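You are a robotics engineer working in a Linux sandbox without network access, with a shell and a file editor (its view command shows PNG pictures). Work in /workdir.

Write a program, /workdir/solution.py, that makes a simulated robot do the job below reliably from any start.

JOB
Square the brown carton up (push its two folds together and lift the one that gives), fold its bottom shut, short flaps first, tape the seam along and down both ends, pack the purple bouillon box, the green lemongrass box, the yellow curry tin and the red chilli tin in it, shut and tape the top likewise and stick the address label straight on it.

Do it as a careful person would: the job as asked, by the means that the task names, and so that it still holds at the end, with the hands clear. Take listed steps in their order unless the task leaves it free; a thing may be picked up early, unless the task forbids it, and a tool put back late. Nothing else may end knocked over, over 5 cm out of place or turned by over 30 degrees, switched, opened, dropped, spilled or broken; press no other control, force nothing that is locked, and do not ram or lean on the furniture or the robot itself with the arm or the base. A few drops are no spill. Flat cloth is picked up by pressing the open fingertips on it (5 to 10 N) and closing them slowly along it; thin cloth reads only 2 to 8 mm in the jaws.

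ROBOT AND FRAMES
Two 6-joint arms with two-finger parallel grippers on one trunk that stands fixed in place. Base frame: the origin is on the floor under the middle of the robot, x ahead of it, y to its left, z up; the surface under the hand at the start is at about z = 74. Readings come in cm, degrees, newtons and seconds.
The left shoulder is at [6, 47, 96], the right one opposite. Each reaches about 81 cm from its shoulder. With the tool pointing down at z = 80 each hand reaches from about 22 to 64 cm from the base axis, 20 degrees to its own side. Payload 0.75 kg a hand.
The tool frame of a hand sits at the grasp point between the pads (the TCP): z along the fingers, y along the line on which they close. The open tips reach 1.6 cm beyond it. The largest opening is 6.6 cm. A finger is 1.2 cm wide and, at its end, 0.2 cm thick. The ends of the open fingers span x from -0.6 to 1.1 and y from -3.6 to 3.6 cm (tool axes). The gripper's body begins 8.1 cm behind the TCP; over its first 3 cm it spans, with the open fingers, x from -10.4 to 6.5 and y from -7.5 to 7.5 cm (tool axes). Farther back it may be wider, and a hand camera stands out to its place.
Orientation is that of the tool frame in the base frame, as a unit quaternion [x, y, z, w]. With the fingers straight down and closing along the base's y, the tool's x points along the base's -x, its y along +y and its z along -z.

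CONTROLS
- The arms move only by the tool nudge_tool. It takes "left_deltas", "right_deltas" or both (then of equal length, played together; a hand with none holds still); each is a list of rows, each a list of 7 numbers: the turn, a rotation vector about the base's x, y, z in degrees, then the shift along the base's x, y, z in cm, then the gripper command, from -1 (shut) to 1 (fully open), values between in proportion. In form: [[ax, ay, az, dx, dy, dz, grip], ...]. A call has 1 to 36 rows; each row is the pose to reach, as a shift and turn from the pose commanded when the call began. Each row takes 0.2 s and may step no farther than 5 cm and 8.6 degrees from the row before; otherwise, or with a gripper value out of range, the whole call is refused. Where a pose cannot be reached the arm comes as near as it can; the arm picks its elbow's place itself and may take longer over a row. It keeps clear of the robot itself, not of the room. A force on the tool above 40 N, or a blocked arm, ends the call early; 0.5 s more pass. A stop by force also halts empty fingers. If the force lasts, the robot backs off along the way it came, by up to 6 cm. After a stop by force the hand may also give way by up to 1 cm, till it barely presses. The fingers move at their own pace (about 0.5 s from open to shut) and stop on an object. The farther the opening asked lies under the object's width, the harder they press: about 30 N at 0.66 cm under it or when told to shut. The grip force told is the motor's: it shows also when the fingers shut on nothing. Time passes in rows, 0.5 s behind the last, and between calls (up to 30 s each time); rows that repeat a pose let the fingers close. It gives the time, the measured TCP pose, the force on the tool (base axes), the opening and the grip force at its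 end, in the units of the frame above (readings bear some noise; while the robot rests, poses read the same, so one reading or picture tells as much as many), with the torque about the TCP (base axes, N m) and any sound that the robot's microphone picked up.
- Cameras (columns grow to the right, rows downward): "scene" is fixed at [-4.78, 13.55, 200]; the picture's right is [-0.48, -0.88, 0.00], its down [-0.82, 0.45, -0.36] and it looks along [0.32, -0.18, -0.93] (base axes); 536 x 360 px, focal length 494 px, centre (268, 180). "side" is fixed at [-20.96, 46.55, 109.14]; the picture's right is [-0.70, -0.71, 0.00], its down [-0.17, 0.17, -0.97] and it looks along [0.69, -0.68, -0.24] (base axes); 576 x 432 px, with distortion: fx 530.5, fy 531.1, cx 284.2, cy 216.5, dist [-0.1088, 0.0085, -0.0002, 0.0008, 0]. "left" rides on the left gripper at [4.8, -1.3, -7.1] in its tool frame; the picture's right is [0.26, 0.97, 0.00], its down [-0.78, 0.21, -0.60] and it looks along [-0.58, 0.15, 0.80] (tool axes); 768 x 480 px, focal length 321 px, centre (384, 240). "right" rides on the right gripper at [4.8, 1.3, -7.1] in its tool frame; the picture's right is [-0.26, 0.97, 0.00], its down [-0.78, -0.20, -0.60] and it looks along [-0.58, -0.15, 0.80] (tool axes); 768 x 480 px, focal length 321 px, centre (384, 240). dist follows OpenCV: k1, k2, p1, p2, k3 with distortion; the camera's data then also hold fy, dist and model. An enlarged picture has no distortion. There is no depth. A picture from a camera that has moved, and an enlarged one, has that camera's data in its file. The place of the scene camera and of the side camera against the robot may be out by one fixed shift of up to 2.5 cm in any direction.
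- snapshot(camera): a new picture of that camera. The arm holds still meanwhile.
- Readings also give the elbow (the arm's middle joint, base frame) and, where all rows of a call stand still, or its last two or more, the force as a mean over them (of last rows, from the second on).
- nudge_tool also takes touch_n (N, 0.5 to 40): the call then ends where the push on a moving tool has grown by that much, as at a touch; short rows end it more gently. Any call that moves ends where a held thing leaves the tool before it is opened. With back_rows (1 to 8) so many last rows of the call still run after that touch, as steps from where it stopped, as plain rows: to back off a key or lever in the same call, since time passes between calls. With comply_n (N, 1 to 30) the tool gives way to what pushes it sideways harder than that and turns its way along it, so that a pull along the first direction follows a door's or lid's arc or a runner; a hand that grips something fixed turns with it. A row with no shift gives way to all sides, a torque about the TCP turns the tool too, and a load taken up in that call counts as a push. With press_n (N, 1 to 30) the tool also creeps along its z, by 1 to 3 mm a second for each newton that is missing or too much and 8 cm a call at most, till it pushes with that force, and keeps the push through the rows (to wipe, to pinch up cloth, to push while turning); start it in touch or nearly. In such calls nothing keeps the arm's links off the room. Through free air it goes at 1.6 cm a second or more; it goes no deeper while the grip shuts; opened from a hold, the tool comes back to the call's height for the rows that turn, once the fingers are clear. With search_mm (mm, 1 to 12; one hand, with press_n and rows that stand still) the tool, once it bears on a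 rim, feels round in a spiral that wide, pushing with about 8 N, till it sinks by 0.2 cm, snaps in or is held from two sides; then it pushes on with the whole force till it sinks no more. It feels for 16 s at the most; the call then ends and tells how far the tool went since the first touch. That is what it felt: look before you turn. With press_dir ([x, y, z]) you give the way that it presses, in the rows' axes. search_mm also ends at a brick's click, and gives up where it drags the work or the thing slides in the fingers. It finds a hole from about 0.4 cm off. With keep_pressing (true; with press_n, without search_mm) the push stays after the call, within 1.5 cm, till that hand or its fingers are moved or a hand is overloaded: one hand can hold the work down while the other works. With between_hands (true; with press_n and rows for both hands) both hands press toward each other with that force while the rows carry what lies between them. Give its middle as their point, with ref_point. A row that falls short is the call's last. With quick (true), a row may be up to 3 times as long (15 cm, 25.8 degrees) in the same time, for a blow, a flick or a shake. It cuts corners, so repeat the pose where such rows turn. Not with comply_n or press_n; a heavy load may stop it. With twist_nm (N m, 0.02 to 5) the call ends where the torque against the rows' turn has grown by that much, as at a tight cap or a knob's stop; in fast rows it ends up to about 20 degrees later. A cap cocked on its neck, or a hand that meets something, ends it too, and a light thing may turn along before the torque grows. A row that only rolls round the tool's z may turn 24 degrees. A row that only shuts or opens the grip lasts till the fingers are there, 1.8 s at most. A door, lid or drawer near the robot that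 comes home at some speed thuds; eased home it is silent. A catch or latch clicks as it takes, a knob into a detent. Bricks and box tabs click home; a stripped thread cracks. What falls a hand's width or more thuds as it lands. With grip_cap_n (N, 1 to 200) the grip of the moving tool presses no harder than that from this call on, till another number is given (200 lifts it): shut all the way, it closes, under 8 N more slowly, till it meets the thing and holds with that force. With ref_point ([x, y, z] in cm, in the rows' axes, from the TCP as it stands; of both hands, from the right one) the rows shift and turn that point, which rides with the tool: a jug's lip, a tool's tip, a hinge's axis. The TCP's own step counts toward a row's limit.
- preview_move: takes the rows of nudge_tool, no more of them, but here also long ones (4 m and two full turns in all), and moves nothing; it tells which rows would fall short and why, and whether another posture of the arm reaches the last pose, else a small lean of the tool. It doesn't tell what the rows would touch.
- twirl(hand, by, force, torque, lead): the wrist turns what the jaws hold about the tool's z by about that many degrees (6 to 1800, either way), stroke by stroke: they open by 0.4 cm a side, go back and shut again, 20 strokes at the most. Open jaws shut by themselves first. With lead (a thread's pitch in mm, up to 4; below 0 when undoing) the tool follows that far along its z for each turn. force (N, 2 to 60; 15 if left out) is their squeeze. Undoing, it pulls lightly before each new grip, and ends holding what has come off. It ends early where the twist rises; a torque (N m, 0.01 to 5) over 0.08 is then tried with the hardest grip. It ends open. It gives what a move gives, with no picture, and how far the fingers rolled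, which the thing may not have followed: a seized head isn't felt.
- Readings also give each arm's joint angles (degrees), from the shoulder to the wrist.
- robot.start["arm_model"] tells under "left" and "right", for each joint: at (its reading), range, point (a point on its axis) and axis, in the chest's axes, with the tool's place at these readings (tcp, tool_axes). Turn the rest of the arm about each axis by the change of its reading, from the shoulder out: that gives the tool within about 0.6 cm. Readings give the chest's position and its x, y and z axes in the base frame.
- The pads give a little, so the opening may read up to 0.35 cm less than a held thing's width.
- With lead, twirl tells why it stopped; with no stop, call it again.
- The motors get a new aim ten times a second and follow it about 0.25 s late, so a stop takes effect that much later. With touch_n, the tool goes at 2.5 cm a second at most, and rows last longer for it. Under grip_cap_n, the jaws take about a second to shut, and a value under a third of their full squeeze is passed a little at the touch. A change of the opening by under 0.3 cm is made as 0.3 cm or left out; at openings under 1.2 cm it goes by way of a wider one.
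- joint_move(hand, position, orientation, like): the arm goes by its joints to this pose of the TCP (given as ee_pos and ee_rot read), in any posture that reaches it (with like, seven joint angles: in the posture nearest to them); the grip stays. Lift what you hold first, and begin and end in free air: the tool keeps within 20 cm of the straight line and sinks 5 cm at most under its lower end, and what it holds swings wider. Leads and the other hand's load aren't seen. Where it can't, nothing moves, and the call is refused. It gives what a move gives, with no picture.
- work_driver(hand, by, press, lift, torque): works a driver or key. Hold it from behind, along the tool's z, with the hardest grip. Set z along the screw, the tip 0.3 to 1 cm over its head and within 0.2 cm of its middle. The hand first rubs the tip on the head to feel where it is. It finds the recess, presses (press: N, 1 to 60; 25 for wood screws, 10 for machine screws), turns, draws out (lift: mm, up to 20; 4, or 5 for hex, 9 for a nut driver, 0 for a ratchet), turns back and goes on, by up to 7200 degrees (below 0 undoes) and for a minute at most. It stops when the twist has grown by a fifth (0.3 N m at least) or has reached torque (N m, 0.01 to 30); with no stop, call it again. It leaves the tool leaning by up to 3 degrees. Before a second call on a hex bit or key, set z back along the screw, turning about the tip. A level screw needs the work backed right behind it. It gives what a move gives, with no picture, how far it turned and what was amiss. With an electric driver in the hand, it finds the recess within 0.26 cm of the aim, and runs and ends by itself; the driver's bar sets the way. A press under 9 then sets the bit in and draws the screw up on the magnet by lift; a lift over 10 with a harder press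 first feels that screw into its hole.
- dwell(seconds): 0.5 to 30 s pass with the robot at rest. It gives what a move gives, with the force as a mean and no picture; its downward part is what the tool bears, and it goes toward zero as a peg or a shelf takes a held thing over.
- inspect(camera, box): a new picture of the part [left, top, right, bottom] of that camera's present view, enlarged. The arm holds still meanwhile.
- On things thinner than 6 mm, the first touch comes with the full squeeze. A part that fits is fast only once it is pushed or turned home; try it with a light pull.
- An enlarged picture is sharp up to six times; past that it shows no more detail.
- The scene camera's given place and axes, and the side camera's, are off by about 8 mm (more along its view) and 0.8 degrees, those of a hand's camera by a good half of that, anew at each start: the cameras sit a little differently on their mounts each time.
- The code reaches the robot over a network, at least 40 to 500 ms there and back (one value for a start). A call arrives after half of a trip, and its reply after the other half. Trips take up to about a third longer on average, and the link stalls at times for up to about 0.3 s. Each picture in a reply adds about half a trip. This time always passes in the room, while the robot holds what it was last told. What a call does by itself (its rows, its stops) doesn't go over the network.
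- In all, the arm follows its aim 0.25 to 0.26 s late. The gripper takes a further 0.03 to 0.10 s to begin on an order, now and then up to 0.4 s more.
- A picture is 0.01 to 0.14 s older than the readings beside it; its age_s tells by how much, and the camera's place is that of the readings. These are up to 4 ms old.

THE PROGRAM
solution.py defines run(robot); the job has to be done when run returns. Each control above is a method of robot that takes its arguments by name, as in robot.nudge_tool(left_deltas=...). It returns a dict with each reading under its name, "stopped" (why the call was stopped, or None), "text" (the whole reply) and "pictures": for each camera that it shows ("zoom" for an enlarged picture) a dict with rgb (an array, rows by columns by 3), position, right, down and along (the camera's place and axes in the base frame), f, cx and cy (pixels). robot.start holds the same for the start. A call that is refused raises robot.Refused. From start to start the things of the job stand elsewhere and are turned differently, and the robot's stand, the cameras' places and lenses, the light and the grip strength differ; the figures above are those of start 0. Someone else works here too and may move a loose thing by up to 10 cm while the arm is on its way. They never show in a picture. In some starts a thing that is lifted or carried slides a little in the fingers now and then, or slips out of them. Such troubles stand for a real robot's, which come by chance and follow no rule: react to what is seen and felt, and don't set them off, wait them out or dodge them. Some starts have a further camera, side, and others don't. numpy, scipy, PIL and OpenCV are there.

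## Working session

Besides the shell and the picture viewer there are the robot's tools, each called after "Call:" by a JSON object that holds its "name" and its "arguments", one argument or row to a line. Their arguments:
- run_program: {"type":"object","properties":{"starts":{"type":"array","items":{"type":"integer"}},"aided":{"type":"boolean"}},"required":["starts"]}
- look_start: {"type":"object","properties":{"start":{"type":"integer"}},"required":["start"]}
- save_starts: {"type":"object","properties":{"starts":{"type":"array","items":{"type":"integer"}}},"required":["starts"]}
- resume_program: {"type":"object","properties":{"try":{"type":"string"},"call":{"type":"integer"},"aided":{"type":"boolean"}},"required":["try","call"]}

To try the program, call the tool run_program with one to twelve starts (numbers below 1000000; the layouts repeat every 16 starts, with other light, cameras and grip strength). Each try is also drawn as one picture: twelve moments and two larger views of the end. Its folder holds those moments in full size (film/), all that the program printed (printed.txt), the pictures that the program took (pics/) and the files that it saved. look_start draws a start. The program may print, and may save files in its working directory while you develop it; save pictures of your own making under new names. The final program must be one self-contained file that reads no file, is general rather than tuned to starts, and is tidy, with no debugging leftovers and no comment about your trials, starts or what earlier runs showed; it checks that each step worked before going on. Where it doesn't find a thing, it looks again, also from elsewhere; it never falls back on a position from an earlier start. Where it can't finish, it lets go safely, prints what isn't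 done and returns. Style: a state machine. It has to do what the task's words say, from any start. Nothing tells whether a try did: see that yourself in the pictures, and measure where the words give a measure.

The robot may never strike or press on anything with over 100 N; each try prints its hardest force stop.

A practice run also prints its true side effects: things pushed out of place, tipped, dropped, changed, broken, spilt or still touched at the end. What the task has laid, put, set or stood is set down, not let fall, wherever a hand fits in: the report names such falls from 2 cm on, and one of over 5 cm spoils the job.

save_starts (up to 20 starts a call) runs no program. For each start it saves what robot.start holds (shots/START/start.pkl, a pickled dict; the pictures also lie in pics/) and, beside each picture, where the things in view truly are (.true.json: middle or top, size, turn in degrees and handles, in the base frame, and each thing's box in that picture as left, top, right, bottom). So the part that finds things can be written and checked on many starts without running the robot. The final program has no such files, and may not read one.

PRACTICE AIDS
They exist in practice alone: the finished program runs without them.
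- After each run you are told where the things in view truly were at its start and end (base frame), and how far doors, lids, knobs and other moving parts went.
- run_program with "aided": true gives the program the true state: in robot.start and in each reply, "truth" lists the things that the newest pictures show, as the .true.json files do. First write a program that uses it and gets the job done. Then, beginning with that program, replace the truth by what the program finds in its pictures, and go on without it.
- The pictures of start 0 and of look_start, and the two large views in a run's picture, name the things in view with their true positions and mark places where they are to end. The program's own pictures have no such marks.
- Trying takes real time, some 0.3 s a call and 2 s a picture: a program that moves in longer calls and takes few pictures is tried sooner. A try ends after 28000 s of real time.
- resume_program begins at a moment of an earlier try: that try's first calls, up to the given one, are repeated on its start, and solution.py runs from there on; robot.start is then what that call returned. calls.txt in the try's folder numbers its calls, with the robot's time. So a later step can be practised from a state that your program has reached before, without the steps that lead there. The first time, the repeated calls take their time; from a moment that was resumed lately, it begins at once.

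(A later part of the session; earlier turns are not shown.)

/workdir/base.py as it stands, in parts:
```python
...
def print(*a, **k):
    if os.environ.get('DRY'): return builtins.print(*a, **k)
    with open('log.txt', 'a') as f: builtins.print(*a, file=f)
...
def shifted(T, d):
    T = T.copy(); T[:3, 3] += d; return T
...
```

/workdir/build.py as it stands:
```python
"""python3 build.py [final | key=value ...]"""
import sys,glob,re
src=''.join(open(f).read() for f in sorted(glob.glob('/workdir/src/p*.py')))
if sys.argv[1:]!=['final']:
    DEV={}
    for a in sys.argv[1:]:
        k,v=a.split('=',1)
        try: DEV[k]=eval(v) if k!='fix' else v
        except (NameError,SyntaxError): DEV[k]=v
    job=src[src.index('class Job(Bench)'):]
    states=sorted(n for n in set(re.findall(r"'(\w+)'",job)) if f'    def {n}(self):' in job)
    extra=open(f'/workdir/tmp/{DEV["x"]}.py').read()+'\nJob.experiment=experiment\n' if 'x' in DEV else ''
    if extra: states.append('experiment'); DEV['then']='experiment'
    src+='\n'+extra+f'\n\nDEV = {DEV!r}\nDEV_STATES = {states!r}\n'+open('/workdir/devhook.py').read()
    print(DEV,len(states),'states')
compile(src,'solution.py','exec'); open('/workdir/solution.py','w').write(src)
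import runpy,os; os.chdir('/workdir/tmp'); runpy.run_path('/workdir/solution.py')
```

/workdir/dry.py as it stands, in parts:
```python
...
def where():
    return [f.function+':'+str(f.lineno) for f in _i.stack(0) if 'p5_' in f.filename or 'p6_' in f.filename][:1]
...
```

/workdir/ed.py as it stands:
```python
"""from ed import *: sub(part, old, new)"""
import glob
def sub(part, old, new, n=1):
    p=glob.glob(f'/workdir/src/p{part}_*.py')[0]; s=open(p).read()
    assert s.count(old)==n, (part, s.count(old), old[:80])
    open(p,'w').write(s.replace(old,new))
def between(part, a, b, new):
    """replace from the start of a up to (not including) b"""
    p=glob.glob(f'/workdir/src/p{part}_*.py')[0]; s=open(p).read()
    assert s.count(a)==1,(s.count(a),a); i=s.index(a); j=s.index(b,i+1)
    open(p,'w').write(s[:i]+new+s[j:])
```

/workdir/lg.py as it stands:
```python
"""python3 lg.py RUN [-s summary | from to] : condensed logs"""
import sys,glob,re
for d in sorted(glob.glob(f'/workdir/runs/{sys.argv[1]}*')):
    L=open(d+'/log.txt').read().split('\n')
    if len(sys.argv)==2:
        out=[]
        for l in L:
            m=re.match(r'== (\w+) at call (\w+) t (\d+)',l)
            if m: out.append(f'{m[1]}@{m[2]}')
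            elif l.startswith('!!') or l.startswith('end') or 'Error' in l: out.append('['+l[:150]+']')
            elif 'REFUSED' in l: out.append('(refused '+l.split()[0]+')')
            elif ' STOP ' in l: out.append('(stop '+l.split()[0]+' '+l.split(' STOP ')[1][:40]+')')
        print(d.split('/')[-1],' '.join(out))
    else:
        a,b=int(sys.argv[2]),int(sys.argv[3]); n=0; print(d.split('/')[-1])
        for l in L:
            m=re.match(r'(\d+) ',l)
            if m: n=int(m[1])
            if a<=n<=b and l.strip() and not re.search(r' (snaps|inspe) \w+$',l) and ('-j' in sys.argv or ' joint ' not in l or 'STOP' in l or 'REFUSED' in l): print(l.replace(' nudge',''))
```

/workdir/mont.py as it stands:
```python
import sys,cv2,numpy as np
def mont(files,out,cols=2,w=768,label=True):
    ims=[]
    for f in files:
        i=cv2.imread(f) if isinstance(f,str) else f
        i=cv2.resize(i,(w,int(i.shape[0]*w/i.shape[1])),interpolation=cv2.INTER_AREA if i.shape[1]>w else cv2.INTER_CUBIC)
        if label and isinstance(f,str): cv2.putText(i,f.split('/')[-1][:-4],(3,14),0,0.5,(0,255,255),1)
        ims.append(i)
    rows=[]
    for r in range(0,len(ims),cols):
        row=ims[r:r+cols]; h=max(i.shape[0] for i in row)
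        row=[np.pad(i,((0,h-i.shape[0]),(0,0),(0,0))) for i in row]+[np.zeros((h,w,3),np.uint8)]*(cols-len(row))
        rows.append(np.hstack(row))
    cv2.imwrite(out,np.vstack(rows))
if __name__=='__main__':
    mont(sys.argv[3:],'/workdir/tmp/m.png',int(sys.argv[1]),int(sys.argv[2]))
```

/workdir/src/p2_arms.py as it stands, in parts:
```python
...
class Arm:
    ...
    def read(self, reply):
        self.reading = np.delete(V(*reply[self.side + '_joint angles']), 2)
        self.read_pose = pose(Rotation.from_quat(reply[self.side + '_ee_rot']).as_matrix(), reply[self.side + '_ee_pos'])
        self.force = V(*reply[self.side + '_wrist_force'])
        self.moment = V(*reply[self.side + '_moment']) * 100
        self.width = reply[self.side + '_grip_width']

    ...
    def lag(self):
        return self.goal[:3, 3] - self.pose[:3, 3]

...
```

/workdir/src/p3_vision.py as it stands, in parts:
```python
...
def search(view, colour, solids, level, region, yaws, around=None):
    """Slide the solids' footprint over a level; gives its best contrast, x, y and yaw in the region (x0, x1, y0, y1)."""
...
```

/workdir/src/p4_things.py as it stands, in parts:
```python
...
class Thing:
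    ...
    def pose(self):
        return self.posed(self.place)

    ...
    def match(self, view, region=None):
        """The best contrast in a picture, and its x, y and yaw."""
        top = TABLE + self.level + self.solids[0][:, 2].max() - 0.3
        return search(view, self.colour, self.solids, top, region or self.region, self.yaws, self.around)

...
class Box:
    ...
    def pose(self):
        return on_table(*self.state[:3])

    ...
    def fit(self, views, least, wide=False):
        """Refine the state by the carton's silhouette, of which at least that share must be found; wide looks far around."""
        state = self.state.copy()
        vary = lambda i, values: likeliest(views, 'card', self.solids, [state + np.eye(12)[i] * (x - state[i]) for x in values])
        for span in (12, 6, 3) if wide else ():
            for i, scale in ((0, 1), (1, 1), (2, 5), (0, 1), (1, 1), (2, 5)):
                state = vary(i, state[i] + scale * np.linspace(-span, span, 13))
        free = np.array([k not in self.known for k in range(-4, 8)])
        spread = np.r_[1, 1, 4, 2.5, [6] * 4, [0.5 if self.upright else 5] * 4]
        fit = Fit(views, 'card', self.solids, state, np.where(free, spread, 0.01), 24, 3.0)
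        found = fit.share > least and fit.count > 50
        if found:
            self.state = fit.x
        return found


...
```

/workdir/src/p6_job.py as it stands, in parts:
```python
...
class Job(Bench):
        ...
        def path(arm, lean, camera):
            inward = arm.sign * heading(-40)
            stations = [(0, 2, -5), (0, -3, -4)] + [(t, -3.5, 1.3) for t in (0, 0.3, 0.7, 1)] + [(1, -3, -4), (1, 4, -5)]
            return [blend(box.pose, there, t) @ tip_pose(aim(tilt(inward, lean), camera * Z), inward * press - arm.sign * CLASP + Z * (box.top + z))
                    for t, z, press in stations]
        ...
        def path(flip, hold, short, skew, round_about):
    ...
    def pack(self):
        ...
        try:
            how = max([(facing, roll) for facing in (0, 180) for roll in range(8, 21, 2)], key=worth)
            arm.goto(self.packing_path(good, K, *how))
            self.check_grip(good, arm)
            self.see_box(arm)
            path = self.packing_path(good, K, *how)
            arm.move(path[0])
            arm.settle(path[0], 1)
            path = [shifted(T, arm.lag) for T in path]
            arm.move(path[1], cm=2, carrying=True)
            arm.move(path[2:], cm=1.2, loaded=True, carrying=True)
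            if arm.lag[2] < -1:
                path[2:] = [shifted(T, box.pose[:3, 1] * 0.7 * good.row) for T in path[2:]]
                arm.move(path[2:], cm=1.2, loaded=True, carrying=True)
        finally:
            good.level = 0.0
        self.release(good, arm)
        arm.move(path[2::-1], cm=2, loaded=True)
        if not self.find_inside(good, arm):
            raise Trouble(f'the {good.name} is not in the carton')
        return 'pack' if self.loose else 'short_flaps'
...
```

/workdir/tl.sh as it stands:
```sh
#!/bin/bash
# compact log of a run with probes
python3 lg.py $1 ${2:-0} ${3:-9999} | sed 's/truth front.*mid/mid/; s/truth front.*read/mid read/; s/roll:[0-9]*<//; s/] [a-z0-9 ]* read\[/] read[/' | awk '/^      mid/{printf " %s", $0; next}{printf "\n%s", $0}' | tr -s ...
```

View /workdir/tmp/m.png

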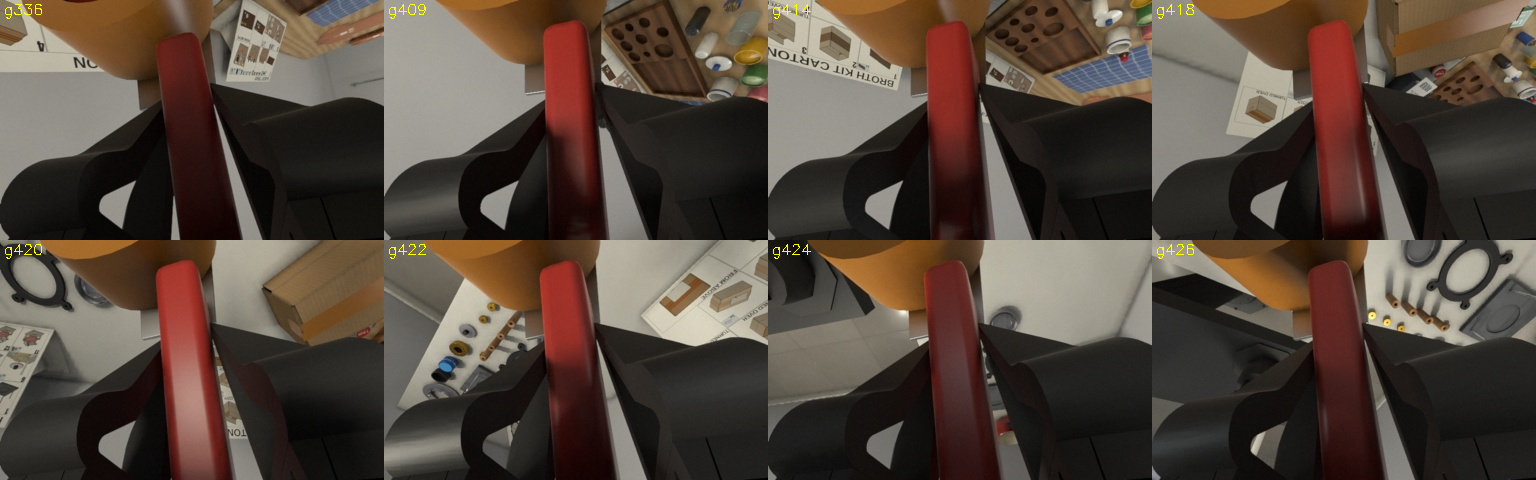

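```bash
cd /workdir; cat runs/139_start114/printed.txt; ./tl.sh 139_start114 0 9999 200 | awk '/== pack/{n++} n>=2 && n<=4' | grep -v 'truth front' | cut -c1-190 | head -70
```

```text
The carton is packed, taped and labelled.
== pack at call 357 t 493 cpu 20
 fit 358_078 card share 0.90 n 247 x[40.7 -14.7 -46.3 91.4 -23.8 0. -24.6 0. 90. 90. 89.9 90. ] sd 0.05
 fit 361_079 purple share 0.95 n 56 x[28.2 10.5 90. ] sd 0.06 | box [27.7, 10.7, 75.6] -89.0 t0
 fit 362_080 green share 1.00 n 79 x[30.4 22.8 154.2] sd 0.06 | box [29.8, 23.0, 75.7] 155.0 t0 | pot [26.2, 57.2, 75.8] -90.0 t0
 fit 363_081 yellow share 0.91 n 51 x[45.1 10.1 -0. ] sd 0.07 | tin [44.5, 10.6, 75.9] -79.0 t0
 fit 364_082 red share 0.92 n 55 x[47. 19.2 -0. ] sd 0.07 | tin [46.4, 19.6, 75.8] -160.0 t0
365 495s take:1185<pack:2103 R1 tip[32.4 -69.2 104.1] lag[0.2 -0.1 -0 ] a0 F[5 -4 3] w6.60
369 501s take:1187<pack:2103 R2 tip[28.1 10.1 78.9] lag[0.1 0.4 0.3] a1 F[1 3 2] w6.60
 fit 370_083 purple share 0.86 n 62 x[27.8 10.7 89.9] sd 0.09 | box [27.7, 10.7, 75.6] -89.0 t0
371 502s take:1190<pack:2103 R2 tip[27.8 10.4 78.2] lag[-0 0.3 0.5] a1 F[-4 -12 2] w6.60
372 503s take:1191<pack:2103 R2 tip[27.9 11.1 79.1] lag[-0.1 -0.1 0 ] a0 F[-4 -11 1] w6.60
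373 504s take:1191<pack:2103 R2 tip[27.7 10.7 78.4] lag[0 -0.1 0.4] a0 F[6 16 -3] w6.60
374 505s take:1195<pack:2103 R4 tip[27.7 10.8 76.8] lag[-0 -0.2 -0.4] a0 F[2 2 2] w6.60
375 506s take:1195<pack:2103 R4 tip[27.7 10.6 74.4] lag[0.1 0 -0.1] a0 F[-2 -6 4] w6.60
376 509s take:1198<pack:2103 R4 tip[27.7 10.7 74.4] lag[-0 -0.1 -0.1] a0 F[-3 -10 2] w4.92
377 510s take:1206<pack:2103 R4 tip[27.6 10.5 79.8] lag[0.1 0.1 0.5] a1 F[1 2 -7] w4.92
 fit 382_084 card share 0.67 n 215 x[40.6 -14.7 -46.3 91.9 -23.4 0. -25. 0. 90. 90. 89.9 90. ] sd 0.05 mid[40.3 -14.3 79.2] b-24 f-25 l1 r-0 sq87
 fit 383_085 card share 0.76 n 369 x[40.6 -14.6 -46.4 92.5 -23.8 0. -24.6 0. 90. 90. 89.9 90. ] sd 0.04 mid[40.3 -14.3 79.2] b-24 f-25 l1 r-0 sq87
384 516s pack:2116 R2 tip[40.7 -14.7 94.5] lag[-0.1 0.1 -0.3] a0 F[10 6 -2] w4.92
385 517s pack:2117 R2 tip[40.6 -14.5 94.3] lag[-0 0 -0.4] a1 F[4 2 1] w4.92
386 519s pack:2119 R7 tip[40.6 -14.5 83.2] lag[-0 -0.1 -0.1] a0 F[1 0 1] w4.92
387 522s pack:2120 R9 tip[42.8 -12.6 75.8] lag[-0 0.1 -0.1] a0 F[-1 -1 6] w4.92
388 523s release:1215<pack:2126 R2 tip[42.8 -12.7 75.6] lag[0 0.2 0.1] a0 F[-1 -0 2] w5.83
389 526s pack:2127 R12 tip[40.5 -14.6 93.9] lag[0 0.1 -0.1] a0 F[0 0 -4] w5.83
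 fit 392_086 purple share 0.97 n 31 x[42.8 -12.9 134.3] sd 0.09 | box [42.7, -12.7, 76.3] -45.0 t0
== pack at call 391 t 528 cpu 23
 fit 394_087 card share 0.89 n 243 x[40.7 -14.7 -46.3 91.3 -23.7 0. -24.6 0. 90. 90. 89.9 90. ] sd 0.05
 fit 397_088 green share 1.00 n 78 x[30.4 22.8 154.2] sd 0.06 | box [29.8, 23.0, 75.7] 155.0 t0 | pot [26.2, 57.2, 75.8] -90.0 t0
 fit 398_089 yellow share 0.88 n 49 x[45.1 10.1 0. ] sd 0.07 | tin [44.5, 10.6, 75.9] -79.0 t0
 fit 399_090 red share 0.93 n 56 x[47. 19.2 -0. ] sd 0.07 | tin [46.4, 19.6, 75.8] -160.0 t0
400 536s take:1185<pack:2100 L1 tip[33.4 69.7 105.1] lag[0.2 0.1 -0.1] a0 F[3 3 -0] w6.12
402 539s take:1187<pack:2100 L2 tip[30.4 22.9 79.5] lag[0 -0 -0.1] a0 F[2 -1 2] w6.12
 fit 403_091 green share 1.00 n 76 x[30.2 22.9 154.3] sd 0.09 | box [29.8, 23.0, 75.7] 155.0 t0
404 540s take:1190<pack:2100 L2 tip[30.2 23 78.9] lag[0 -0.1 -0 ] a0 F[1 -1 3] w6.12
405 542s take:1195<pack:2100 L4 tip[30.1 23 76.2] lag[0.1 -0.1 -0.1] a0 F[1 0 3] w6.12
406 543s take:1195<pack:2100 L3 tip[30 23.1 74.9] lag[0.1 -0.1 -0.1] a0 F[1 -2 3] w6.12
407 545s take:1198<pack:2100 L4 tip[30 23 74.8] lag[0.2 -0.1 0 ] a0 F[3 -3 7] w4.27
408 546s take:1206<pack:2100 L4 tip[30.3 22.8 81 ] lag[-0.1 0.1 -0.1] a0 F[-0 -1 -6] w4.27
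410 550s set_down:1222<pack:2100 L6 tip[29.4 12.3 74.8] lag[0.1 -0.3 0.1] a1 F[-2 4 10] w4.27
411 552s release:1215<pack:2100 L2 tip[29.4 12.3 74.8] lag[0.1 -0.3 0.1] a1 F[1 -0 0] w5.28
412 554s set_down:1226<pack:2100 L4 tip[29.4 12.1 81.8] lag[0.1 -0.1 0.1] a0 F[0 0 -4] w5.28
== pack at call 413 t 556 cpu 25
 fit 414_092 card share 0.89 n 230 x[40.7 -14.7 -46.3 91.5 -23.5 0. -24.8 0. 90. 90. 89.9 90. ] sd 0.05
 fit 417_093 green share 0.88 n 72 x[29.8 12.5 59.6] sd 0.05 | box [29.2, 12.7, 75.7] -119.0 t0 | pot [26.2, 57.2, 75.8] -90.0 t0
 fit 418_094 yellow share 0.91 n 51 x[45.1 10.1 -0. ] sd 0.07 | tin [44.5, 10.6, 75.9] -79.0 t0
 fit 419_095 red share 0.90 n 54 x[47. 19.2 -0. ] sd 0.07 | tin [46.4, 19.6, 75.8] -160.0 t0
420 558s take:1185<pack:2103 R1 tip[32.5 -69.4 104.6] lag[0.2 -0.1 0.1] a0 F[-1 -1 -4] w6.12
423 563s take:1187<pack:2103 R2 tip[29.7 12.3 79.2] lag[0.1 0.1 0.2] a1 F[1 3 2] w6.12
 fit 424_096 green share 1.00 n 71 x[29.4 12.7 60.4] sd 0.10 | box [29.2, 12.7, 75.7] -119.0 t0
425 564s take:1190<pack:2103 R2 tip[29.5 12.5 78.7] lag[-0.1 0.2 0.2] a1 F[-4 -14 2] w6.12
426 565s take:1191<pack:2103 R2 tip[29.5 12.7 78.8] lag[-0.1 0.1 0.2] a1 F[-6 -15 1] w6.12
427 566s take:1191<pack:2103 R2 tip[29.3 12.7 78.7] lag[-0 0.1 0.4] a0 F[8 20 -3] w6.12
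428 567s take:1195<pack:2103 R4 tip[29.2 12.6 76.2] lag[0.1 0.2 0.3] a0 F[-2 -6 2] w6.12
429 568s take:1195<pack:2103 R3 tip[29.2 12.7 75 ] lag[0.1 0.1 0.2] a0 F[-0 -3 3] w6.12
430 571s take:1198<pack:2103 R4 tip[29.2 12.6 74.7] lag[0.1 0.2 0.6] a1 F[-5 -11 2] w4.27
431 572s take:1206<pack:2103 R4 tip[29.3 12.7 80.7] lag[-0 0 0.5] a1 F[0 1 -5] w4.27
 fit 435_097 card share 0.70 n 200 x[40.6 -14.7 -46.4 91.6 -23.2 0. -25.1 0. 90. 90. 89.9 90. ] sd 0.05 mid[40.3 -14.3 79.2] b-24 f-25 l1 r-0 sq87
436 577s pack:2116 R2 tip[40.6 -14.9 94.9] lag[0 0.2 -0.5] a1 F[9 6 1] w4.27
437 578s pack:2117 R2 tip[40.6 -14.7 93.5] lag[0.1 0.2 0.5] a1 F[-2 -2 1] w4.27
438 580s pack:2119 R6 tip[40.6 -14.6 83.7] lag[0.1 0.1 0.4] a1 F[1 -0 2] w4.27
439 582s pack:2120 R9 tip[38.6 -16.6 77.4] lag[-0.1 -0 -0.7] a1 F[-6 -6 16] w4.25
440 584s release:1215<pack:2126 R2 tip[38.6 -16.6 77.5] lag[-0.1 -0 -0.9] a0 F[-4 -2 4] w5.18
441 587s pack:2127 R12 tip[40.6 -14.6 94.9] lag[0 0.1 -0 ] a0 F[2 1 -4] w5.26
 fit 444_098 green share 0.96 n 25 x[38.3 -17. 133.8] sd 0.09 | box [38.4, -16.6, 76.4] -46.0 t0
```

```bash
cd /workdir && ./tl.sh 139_start110 0 9999 220 | grep -B12 -A6 '^!! short' | cut -c1-220; ls runs/139_start110 | grep trouble
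```

```text
164 254s square:1550 L11 tip[16.9 8 101.3] lag[0.2 -0 -0.1] a1 F[1 -6 -3] w0.00 R11 tip[44.2 -8.6 95.6] lag[-0.3 0.6 0 ] a0 F[-4 -7 5] w0.25
165 256s square:1551 R2 tip[43.8 -8.2 95.1] lag[0.1 0.2 0.6] a0 F[-5 -4 0] w4.05
166 258s square:1552 R6 tip[43.5 -8.5 101.3] lag[-0 0.1 0.9] a2 F[5 6 1] w4.05
 fit 170_047 card share 0.72 n 290 x[39. -14.5 -44.5 88.3 -2.9 0. -3.6 0. -1.2 0. 1.5 -2.4] sd 0.04
 truth front[32.6 -20.3 86.6] yaw -45.0 tilt 90 
== short_flaps at call 169 t 265 cpu 9
 fit 171_048 card share 0.71 n 293 x[39. -14.5 -44.5 88.2 -3. 0. -3.6 0. -1.1 0. 1.5 -2.4] sd 0.04
 truth front[32.6 -20.3 86.6] yaw -45.0 tilt 90 
172 268s pinch_flap:1572<short_flaps:1628 R1 tip[33.6 -69.3 105.4] lag[0.1 -0.1 0.2] a0 F[-1 1 -2] w5.05
 fit 175_049 card share 0.49 n 180 x[38.6 -14. -44.6 89. -3.2 0. -3.4 0. -1.4 -0. 1.8 -3.9] sd 0.07 mid[38.1 -14.9 86.6] b-7 f-0 l1 r-0 sq89
 fit 176_050 card share 0.54 n 281 x[38.6 -14. -44.6 89.1 -3.1 0. -3.5 0. -1.4 -0. 1.8 -4.1] sd 0.05 mid[38.1 -14.9 86.6] b-7 f-0 l1 r-0 sq89
 short_flaps:1628 pinch_flap:1574 see_box:1117 mid[ 38.1 -14.9 86.6] b-7 f-0 l1 r-0 sq89
!! short_flaps: the carton does not look as it should
180 276s clear:1326<let_go:1334 R2 tip[46.8 -22.4 101.1] lag[-0 0.1 0 ] a0 F[-3 -1 1] w6.59
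181 278s clear:1329<let_go:1334 R8 tip[47.1 -22.1 111 ] lag[-0.2 -0.2 0.1] a1 F[-3 -1 -1] w6.59
182 279s clear:1326<let_go:1334 L2 tip[32.3 69.5 104.6] lag[-0.1 0.1 0 ] a0 F[2 2 -1] w2.51
== short_flaps at call 183 t 282 cpu 11
 fit 184_051 card share 0.71 n 292 x[39. -14.5 -44.6 88.3 -3. 0. -3.6 0. -1.2 0.8 1.5 -2.4] sd 0.04
 truth front[32.6 -20.3 86.6] yaw -45.0 tilt 90 
f177_trouble_scene.jpg
f178_trouble_left.jpg
f179_trouble_right.jpg
f377_trouble_scene.jpg
f378_trouble_left.jpg
f379_trouble_right.jpg
```

```bash
cd /workdir && python3 mont.py 3 640 runs/139_start110/f171_048_0.jpg runs/139_start110/f175_049_0.jpg runs/139_start110/f175_049_1.jpg; cat src/p3_vision.py
```

```text
# -------------------------------------------------------------------- vision

# Colours in the plane of log(R/G) and log(G/B): direction, spread and full strength.
HUES = dict(card=(58, 20, 0.38), tape=(62, 12, 0.8), yellow=(80, 11, 0.9), green=(125, 25, 0.45),
            red=(8, 20, 0.8), purple=(-64, 28, 0.35))


def table_white(rgb):
    """The colour of the grey table top: the commonest bright tone that is nearly neutral."""
    p = cv2.blur(rgb, (3, 3))[::3, ::3].reshape(-1, 3) + 1.0
    p = p[p.mean(1) >= np.median(p.mean(1))]
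    chroma, middle, white = np.log(p[:, :2] / p[:, 1:]), np.zeros(2), np.median(p, 0)
    for radius in (0.35, 0.2, 0.1, 0.06):
        near = np.linalg.norm(chroma - middle, axis=1) < radius
        if near.sum() > 20:
            middle, white = np.median(chroma[near], 0), np.median(p[near], 0)
    return white


def sample(image, uv):
    flat = uv.astype(np.float32).reshape(len(uv), -1, 2)
    return cv2.remap(image, flat[..., 0], flat[..., 1], cv2.INTER_LINEAR).reshape(uv.shape[:-1])


class View:
    """A picture and its camera; colours are taken relative to the table."""

    def __init__(self, picture, white):
        self.rgb, self.f, self.centre = picture['rgb'], picture['f'], V(picture['cx'], picture['cy']) - 0.5
        self.camera = pose(np.column_stack([picture[k] for k in ('right', 'down', 'along')]), picture['position'])
        self.size = V(*self.rgb.shape[1::-1])
        p = (cv2.GaussianBlur(self.rgb.astype(np.float32), (0, 0), 0.7) / white + 0.03).astype(np.float32)
        a, b = np.log(p[..., 0] / p[..., 1]), np.log(p[..., 1] / p[..., 2])
        self.light, self.hue, self.chroma = p.mean(2), np.degrees(np.arctan2(b, a)), np.hypot(a, b)
        self.dark = self.shade(0.45)

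    def shade(self, level):
        return ((self.light < level) & (self.chroma < 0.15) | (self.light < 0.09)).astype(np.float32)

    def hidden(self, colour):
        """Where the dark robot may hide a colour; small things have deep shadows that must not count."""
        return self.dark * 0 if colour == 'paper' else self.dark if colour == 'card' else self.shade(0.22)

    def tint(self, colour):
        """How strongly each pixel shows a colour, from 0 to 1."""
        if colour == 'paper':
            return np.clip((self.light - 0.45) / 0.7, 0, 1) * (self.chroma < 0.2)
        hue, spread, full = HUES[colour]
        strength = np.clip(self.chroma / full * 2 - 1.2, 0, 0.8) / 0.8 if colour == 'tape' else np.clip(self.chroma / full, 0, 1)
        tint = strength * np.clip(2 - np.abs(wrap(self.hue - hue)) / spread, 0, 1)
        return cv2.morphologyEx(tint, cv2.MORPH_CLOSE, np.ones((5, 5), np.uint8)) if colour in ('purple', 'green') else tint

    def local(self, points):
        return at(inv(self.camera), points)

    def flat(self, points):
        return self.centre + self.f * points[..., :2] / np.maximum(points[..., 2:], 1e-3)

    def pixel(self, points):
        return self.flat(self.local(points))

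    def shows(self, points):
        """Which points lie in the picture with no dark part of the robot on them."""
        uv = self.pixel(points)
        return ((uv > 2) & (uv < self.size - 3)).all(-1) & (sample(self.dark, uv) < 0.3)

    def outlines(self, solids):
        """Per convex solid (camera frame): its outline's pixels, and its corners as blends of the solid's."""
        out = {}
        for k, P in enumerate(solids):
            front, eye = P[:, 2] > 0.5, np.eye(len(P))
            W = [eye[i] for i in np.flatnonzero(front)]
            W += [eye[i] + (eye[j] - eye[i]) * (P[i, 2] - 0.5) / (P[i, 2] - P[j, 2])
                  for i in np.flatnonzero(front) for j in np.flatnonzero(~front)]
            if len(W) > 2:
                uv = self.flat(np.array(W) @ P)
                order = cv2.convexHull(uv.astype(np.float32), returnPoints=False)[:, 0]
                out[k] = uv[order], np.array(W)[order]
        return out

    def rim(self, solids):
        """Points on the solids' common silhouette: solid, blend of its corners, pixel, outward normal, pixels per mm."""
        cover, rows = np.zeros(self.light.shape, np.uint8), []
        for k, (uv, W) in self.outlines(solids).items():
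            cv2.fillConvexPoly(cover, np.round(uv * 8).astype(np.int32), 1, cv2.LINE_8, 3)
            depth = W @ solids[k][:, 2]
            for i in range(len(uv)):
                a, d = uv[i - 1], uv[i] - uv[i - 1] + 1e-9
                ends = np.sort([(4 - a) / d, (self.size - 5 - a) / d], axis=0)
                lo, hi = max(0, *ends[0]), min(1, *ends[1])
                n = int(norm(d) * (hi - lo) / max(3, 0.4 * self.f / max(depth[i - 1], depth[i], 12)) + 0.5)
                if n > 0:
                    t = (lo + (hi - lo) * (np.arange(n) + 0.5) / n)[:, None]
                    near = (1 - t) / depth[i - 1] + t / depth[i]
                    s = t / depth[i] / near
                    rows.append((np.full(n, k), W[i - 1] * (1 - s) + W[i] * s, a + t * d,
                                 np.tile(unit([d[1], -d[0]]), (n, 1)), 0.1 * self.f * near[:, 0]))
        if not rows:
            return None
        which, W, uv, normal, scale = map(np.concatenate, zip(*rows))
        across = np.maximum(scale, 1)[:, None, None] * normal[:, None] * V(2, 4.5, -2.5)[:, None]
        inside = sample(cover.astype(np.float32), uv[:, None] + across)
        keep = (inside[:, :2].max(1) < 0.3) & (inside[:, 2] > 0.5) & (scale < 8)
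        return [x[keep] for x in (which, W, uv, normal, scale)] if keep.any() else None


def find_edges(tint, dark, uv, step, reach):
    """After how many steps outward the colour ends, whether it does so against a free background,
    and whether the starting point is hidden."""
    w, rows = max(3, reach // 5), np.arange(len(uv))
    line = uv[:, None] + step[:, None] * np.arange(-reach - w - 1, reach + w + 2)[:, None]
    dark = sample(dark, line)
    colour, shade = (np.cumsum(np.pad(x, ((0, 0), (1, 0))), axis=1) for x in (sample(tint, line), dark))
    drop = (2 * colour[:, w:-w] - colour[:, :-2 * w] - colour[:, 2 * w:]) / w
    blocked = shade[:, 2 * w:] - shade[:, w:-w] > 0.4 * w
    offset = np.arange(drop.shape[1]) - reach - 1.5
    i = np.argmax((drop * ~blocked * np.exp(-0.5 * (offset / reach) ** 2))[:, 1:-1], axis=1) + 1
    a, b, c = drop[rows, i - 1], drop[rows, i], drop[rows, i + 1]
    good = (b > 0.33) & (b >= a) & (b >= c) & ~blocked[rows, i] & (dark[rows, i + 2 * w] < 0.5)
    return offset[i] + 0.5 * (a - c) / np.minimum(a - 2 * b + c, -1e-3), good, dark[:, reach + w - 2:reach + w + 6].max(1) > 0.5


class Fit:
    """Fits the silhouette of model(x), a list of convex solids, to a colour in some views.

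    spread holds the prior deviations, or the covariance, of x; reach is how far the rim is sought, in mm.
    share is the part of the visible rim that was found, count the number of its points."""

    def __init__(self, views, colour, model, start, spread, reach, tolerance=2.5):
        start, spread = np.array(start, float), np.asarray(spread, float)
        self.x, self.cov = start.copy(), spread if spread.ndim == 2 else np.diag(spread ** 2)
        self.share, self.count, prior = 0.0, 0, np.linalg.inv(self.cov)
        images = [(view, view.tint(colour), view.hidden(colour)) for view in views]
        reaches = [reach] + [int(max(5, reach * 0.62 ** k)) for k in range(int(np.log(max(reach, 5) / 5) / 0.478) + 3)]
        for reach in reaches:
            variants = [np.array(model(self.x + d)) for d in np.vstack([0 * start, 0.01 * np.eye(len(start))])]
            parts = [p for p in (self.measure(*image, variants, reach) for image in images) if p]
            if not parts:
                self.share, self.count = 0.0, 0
                return
            J, found, good, hidden = map(np.concatenate, zip(*parts))
            step = np.zeros(len(start))
            for scale in (1.0, 0.6, 0.4, 0.3):
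                weight = good / (1 + ((found - J @ step) / (scale * reach)) ** 2) ** 2 / max(2.0, reach / 3) ** 2
                self.cov = np.linalg.inv(J.T * weight @ J + prior)
                step = self.cov @ (J.T * weight @ found + prior @ (start - self.x))
            self.x += step
            hit = good & (np.abs(found - J @ step) < tolerance)
            self.count, self.share = int(hit.sum()), hit.sum() / max(1, (hit | ~hidden).sum())

    @staticmethod
    def measure(view, tint, dark, variants, reach):
        """Per rim point: its motion with each parameter and its distance to the edge (mm), and find_edges' flags."""
        rim = view.rim(view.local(variants[0]))
        if rim is None:
            return None
        which, W, uv, normal, scale = rim
        stride = np.maximum(scale, 0.9)
        found, good, hidden = find_edges(tint, dark, uv, normal * stride[:, None], reach)
        across = np.array([np.sum(view.pixel(np.einsum('nk,nkj->nj', W, S[which])) * normal, 1) for S in variants])
        return ((across[1:] - across[0]) / 0.01 / scale).T, found * stride / scale, good, hidden


def search(view, colour, solids, level, region, yaws, around=None):
    """Slide the solids' footprint over a level; gives its best contrast, x, y and yaw in the region (x0, x1, y0, y1)."""
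    k = 3.0
    r = int(k * (max(np.linalg.norm(S[:, :2], axis=1).max() for S in list(solids) + (around or [])) + 2))
    xs, ys = (np.arange(lo * k - r, hi * k + r) / k for lo, hi in (region[:2], region[2:]))
    image = sample(view.tint(colour), view.pixel(np.stack(np.meshgrid(xs, ys, [level]), -1)[:, :, 0]))

    def footprint(shapes, yaw):
        mask = np.zeros((2 * r + 1, 2 * r + 1), np.uint8)
        for S in shapes:
            cv2.fillConvexPoly(mask, cv2.convexHull(np.round((S @ turn(Z, yaw).T)[:, :2] * k + r).astype(np.int32)), 1)
        return mask

    best = []
    for yaw in yaws:
        inside = footprint(solids, yaw)
        ring = (footprint(around, yaw) if around else cv2.dilate(inside, cv2.getStructuringElement(cv2.MORPH_ELLIPSE, (11, 11)))) & (1 - inside)
        score = cv2.matchTemplate(image, (inside / inside.sum() - ring / ring.sum()).astype(np.float32), cv2.TM_CCORR)
        row, column = np.unravel_index(score.argmax(), score.shape)
        best.append((float(score.max()), xs[column + r], ys[row + r], yaw))
    return max(best)


def likeliest(views, colour, model, options):
    """The option whose silhouette covers the most of a colour and the least of anything else."""
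    images = [((view.tint(colour) - 0.45) * (1 - view.hidden(colour)))[::2, ::2] for view in views]

    def score(x):
        solids, total = model(x), 0.0
        for view, evidence in zip(views, images):
            cover = np.zeros(evidence.shape, np.uint8)
            for uv, _ in view.outlines(view.local(solids)).values():
                cv2.fillConvexPoly(cover, np.round(uv * 4).astype(np.int32), 1, cv2.LINE_8, 3)
            total += float(np.sum(evidence * cover))
        return total
    return max(options, key=score)


def coverage(view, points, aside):
    """The share of the points that are browner or glossier than the card on both sides; 0 if too few are visible."""
    seen = points[view.shows(points) & view.shows(points + aside) & view.shows(points - aside)]
    if len(seen) < 0.7 * len(points):
        return 0.0
    more = lambda image: np.minimum(*[sample(image, view.pixel(seen)) - sample(image, view.pixel(seen + d)) for d in (aside, -aside)])
    return float(np.mean(more(view.chroma).clip(0) + more(np.log(view.light)).clip(0) > 0.09))


class Eyes:
    """The cameras. errors holds what calibration finds: the scene camera's shift and turn, then for each arm
    its joint offsets and its camera's shift and turn on the mount, then the flat carton's x, y and yaw."""

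    def __init__(self, hands):
        self.hands, pictures = hands, hands.robot.start['pictures']
        self.white = {name: table_white(pictures[name]['rgb']) for name in ('scene', 'left', 'right')}
        self.tones = {'left': [], 'right': []}
        self.forget()
        self.overview = self.view(pictures['scene'])

    def forget(self):
        self.errors = np.zeros(33)
        self.doubt = np.diag(np.r_[[1.8] * 3, [0.6] * 3, ([2.0] * 6 + [0.3, 0.3, 0.5] + [0.4] * 3) * 2, 5, 5, 5] ** 2)

    def true_camera(self, view, errors):
        if view.arm is None:
            return nudged(errors, view.given[:3, 3]) @ view.given
        own = errors[6:18] if view.arm.side == 'left' else errors[18:30]
        return view.arm.correction(view.reading, own[:6]) @ view.given @ nudged(own[6:], np.zeros(3))

    def view(self, picture, arm=None):
        view = View(picture, self.white[arm.side if arm else 'scene'])
        view.given, view.arm, view.reading = view.camera, arm, arm and arm.reading
        view.camera = self.true_camera(view, self.errors)
        return view

    def hand(self, arm, balance=False):
        """A hand camera's picture. balance: it shows much of the table, and serves to learn the table's colour."""
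        picture = self.hands.call('snapshot', camera=arm.side)['pictures'][arm.side]
        if balance:
            self.tones[arm.side].append(table_white(picture['rgb']))
            self.white[arm.side] = np.median(self.tones[arm.side], 0)
        return self.view(picture, arm)

    def scene(self, points=None, border=5.0):
        """The scene camera's picture, enlarged on the points if there are any."""
        if points is None:
            return self.view(self.hands.call('snapshot', camera='scene')['pictures']['scene'])
        whole, points = self.overview, np.reshape(points, (-1, 3))
        uv, pad = whole.pixel(points), border * whole.f / whole.local(points)[:, 2].min()
        half = whole.size * np.clip(((np.ptp(uv, axis=0) / 2 + pad) / whole.size).max(), 1 / 12, 0.5)
        middle = np.clip((uv.min(0) + uv.max(0)) / 2, half, whole.size - half)
        box = [int(round(c)) for c in np.r_[middle - half, middle + half]]
        return self.view(self.hands.call('inspect', camera='scene', box=box)['pictures']['zoom'])

    def calibrate(self, view, solids):
        """Refine the errors from one more picture of the flat carton; tells whether it fitted."""
        def model(x):
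            camera = nudged(x[33:], view.camera[:3, 3]) @ self.true_camera(view, x)
            return at(view.camera @ inv(camera) @ on_table(*x[30:33]), solids)
        view.camera = self.true_camera(view, self.errors)
        doubt = np.diag(np.r_[np.zeros(33), [0.08] * 3, [0.15] * 3] ** 2)
        doubt[:33, :33] = self.doubt
        unsure = view.arm is None or np.trace(self.doubt[6:12, 6:12] if view.arm.side == 'left' else self.doubt[18:24, 18:24]) > 12
        fit = Fit([view], 'card', model, np.r_[self.errors, np.zeros(6)], doubt, 70 if unsure else 25)
        if fit.share < 0.7 or fit.count < 60:
            return False
        self.errors, self.doubt = fit.x[:33], fit.cov[:33, :33]
        self.overview.camera = self.true_camera(self.overview, self.errors)
        for arm, offset in zip(self.hands.arms, (self.errors[6:12], self.errors[18:24])):
            arm.offset = offset
            arm.goal = arm.pose
        return True
```

View /workdir/tmp/m.png

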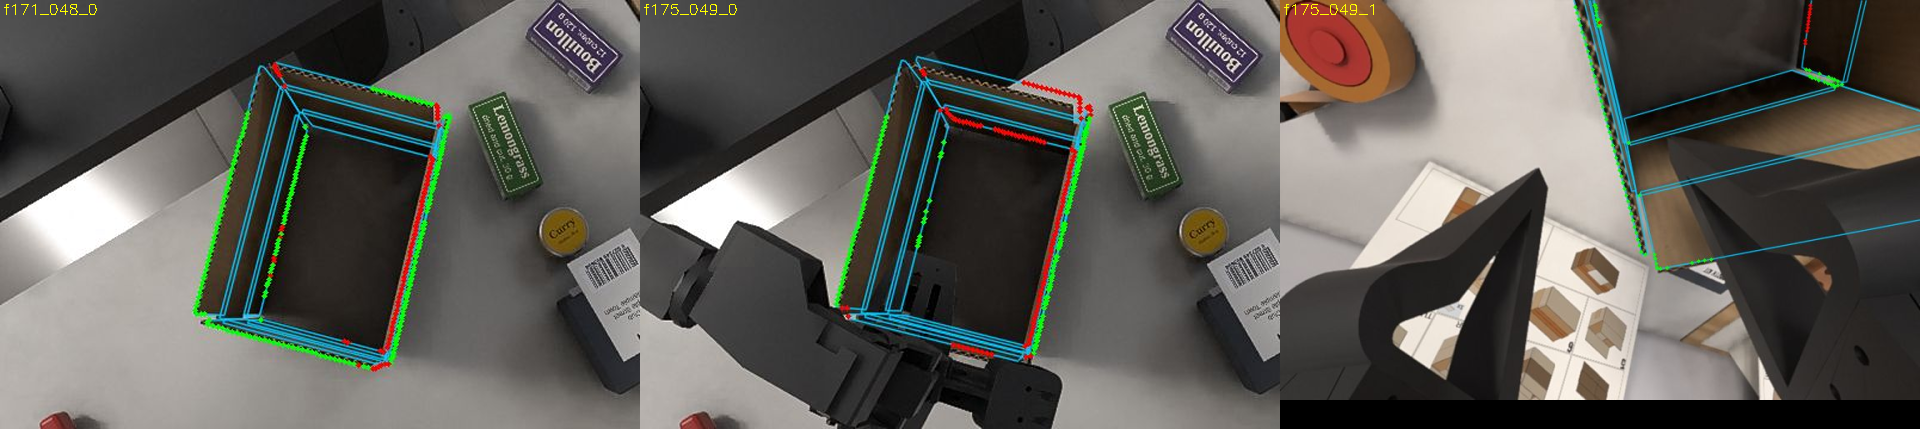

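```bash
cd /workdir && cat > tmp/st1.py <<'EOF'
import re,glob,sys
import numpy as np
runs=sorted(sum([glob.glob(f'/workdir/runs/{r}_*/log.txt') for r in sys.argv[1:]],[]))
for p in runs:
    L=open(p).read().split('\n'); name=p.split('/')[-2]
    fits=[(i,int(m[1]),float(m[2])) for i,l in enumerate(L) if (m:=re.match(r'\s+fit (\d+)_\d+ card share ([\d.]+) n \d+ x\[(?:\s*[-\d.]+){12}',l))]
    wide=[(a[2],b[2]) for a,b in zip(fits,fits[1:]) if a[2]<=0.68 and b[1]==a[1]+1 and 'snaps scene' in L[b[0]-1]]
    out=[]
    for i,l in enumerate(L):
        if re.search(r'release:\d+<pack',l) and re.search(r's pack:\d+ nudge',L[i-1]):
            rows=[]
            j=i-1
            while re.search(r's pack:\d+ nudge',L[j]): rows.insert(0,L[j]); j-=1
            g=lambda l,k:[float(x) for x in re.search(k+r'\[([^\]]*)\]',l)[1].split()]
            k=next(k for k,r in enumerate(rows) if g(r,'tip')[2]<g(rows[0],'tip')[2]-3)
            out.append('/'.join(f"{g(rows[k-1],'lag')[2]-g(r,'lag')[2]:.1f}({g(r,'F')[2]:.0f})" for r in rows[k+1:]))
    print(name, 'min', min(f[2] for f in fits) if fits else None, 'wide',sorted(w[1] for w in wide)[:4], ' '.join(out))
EOF
python3 tmp/st1.py 129 133 139
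```

```text
129_start72 min 0.55 wide [0.58, 0.59] 0.4(3) 0.3(6) 0.6(14) -0.1(5)
129_start73 min 0.71 wide [] -0.1(7) 1.1(19)/0.3(4) -0.1(5) 0.1(5)
129_start74 min 0.51 wide [0.72, 0.74, 0.76] 0.4(4) 0.3(9) 0.0(2) 0.0(4)
129_start75 min 0.51 wide [0.64] 0.0(3) 0.9(19) 0.0(3) 0.3(13)
129_start80 min 0.71 wide [] -0.3(9) 0.2(11) 0.3(3) 0.1(5)
129_start81 min 0.69 wide [] 0.1(7) 0.7(10) -0.1(8) 0.3(16)
129_start82 min 0.59 wide [0.69] -0.1(9) 1.3(22)/0.5(8) 0.0(1) 0.9(14)
129_start83 min 0.7 wide [] 0.1(3) 0.1(7) 0.2(3) 0.3(10)
129_start84 min 0.3 wide [0.71, 0.76] 0.0(5) 0.8(14) 0.4(2) 0.4(4)
129_start85 min 0.66 wide [0.75] 0.1(2) 0.7(6) 0.3(9) 0.5(5)
129_start86 min 0.58 wide [] 0.2(8) 1.2(27)/0.4(13) 0.5(2) 0.0(5)
129_start87 min 0.64 wide [] -0.4(8) 0.5(7) 0.2(2) 0.5(7)
133_start76 min 0.69 wide [] 
133_start77 min 0.53 wide [0.65] 
133_start78 min 0.69 wide [] 
133_start80 min 0.73 wide [] 
133_start89 min 0.59 wide [0.68, 0.77, 0.82] 
133_start91 min 0.18 wide [0.66, 0.82] 
139_start108 min 0.71 wide [] 0.2(3) 1.4(22)/0.6(10) 0.3(2) 0.3(6)
139_start109 min 0.59 wide [0.67, 0.77, 0.8] 0.3(1) 0.8(21) 0.3(7) 0.7(9)
139_start110 min 0.48 wide [0.54, 0.6, 0.67] 0.5(3) 0.5(13) 0.3(2) 0.2(10)
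139_start111 min 0.64 wide [] 0.0(6) 0.2(12) 0.3(8) 0.2(4)
139_start112 min 0.65 wide [0.69] 0.2(9) 0.3(12) 0.3(2) 0.0(7)
139_start113 min 0.71 wide [] 0.6(1) 0.6(7) 0.1(4) -0.2(10)
139_start114 min 0.65 wide [0.74, 0.76, 0.76] -0.3(6) 1.2(16) 0.3(2) 0.4(6)
139_start115 min 0.6 wide [] 0.1(6) 0.2(11) 0.3(3) 0.4(7)
139_start116 min 0.64 wide [] 0.6(2) -0.2(9) 0.2(1) 0.4(4)
139_start117 min 0.67 wide [0.76] 0.0(6) 0.9(15) 0.2(2) 0.1(8)
139_start118 min 0.67 wide [] 0.7(2) 0.1(8) -0.1(8) 0.4(5)
139_start119 min 0.02 wide [] 
```

```bash
cd /workdir && python3 - <<'EOF'
from ed import *
sub(6,"""            path = [shifted(T, arm.lag) for T in path]
""","""            bottom, path = path[-1][2, 3], [shifted(T, arm.lag) for T in path]
""")
sub(6,"""            if arm.lag[2] < -1:
                path[2:]""","""            if arm.pose[2, 3] - bottom > 0.75:
                path[2:]""")
sub(4,"np.where(free, spread, 0.01), 24, 3.0)","np.where(free, spread, 0.01), 24, 4.0 if wide else 3.0)")
sub(4,"wide looks far around.","wide looks far around and is more lenient.")
EOF
grep -n "Refine the state" src/p4_things.py; awk 'length>150' src/*.py | wc -l; python3 build.py
```

```text
205:        """Refine the state by the carton's silhouette, of which at least that share must be found; wide looks far around and is more lenient."""
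1
{} 20 states
```

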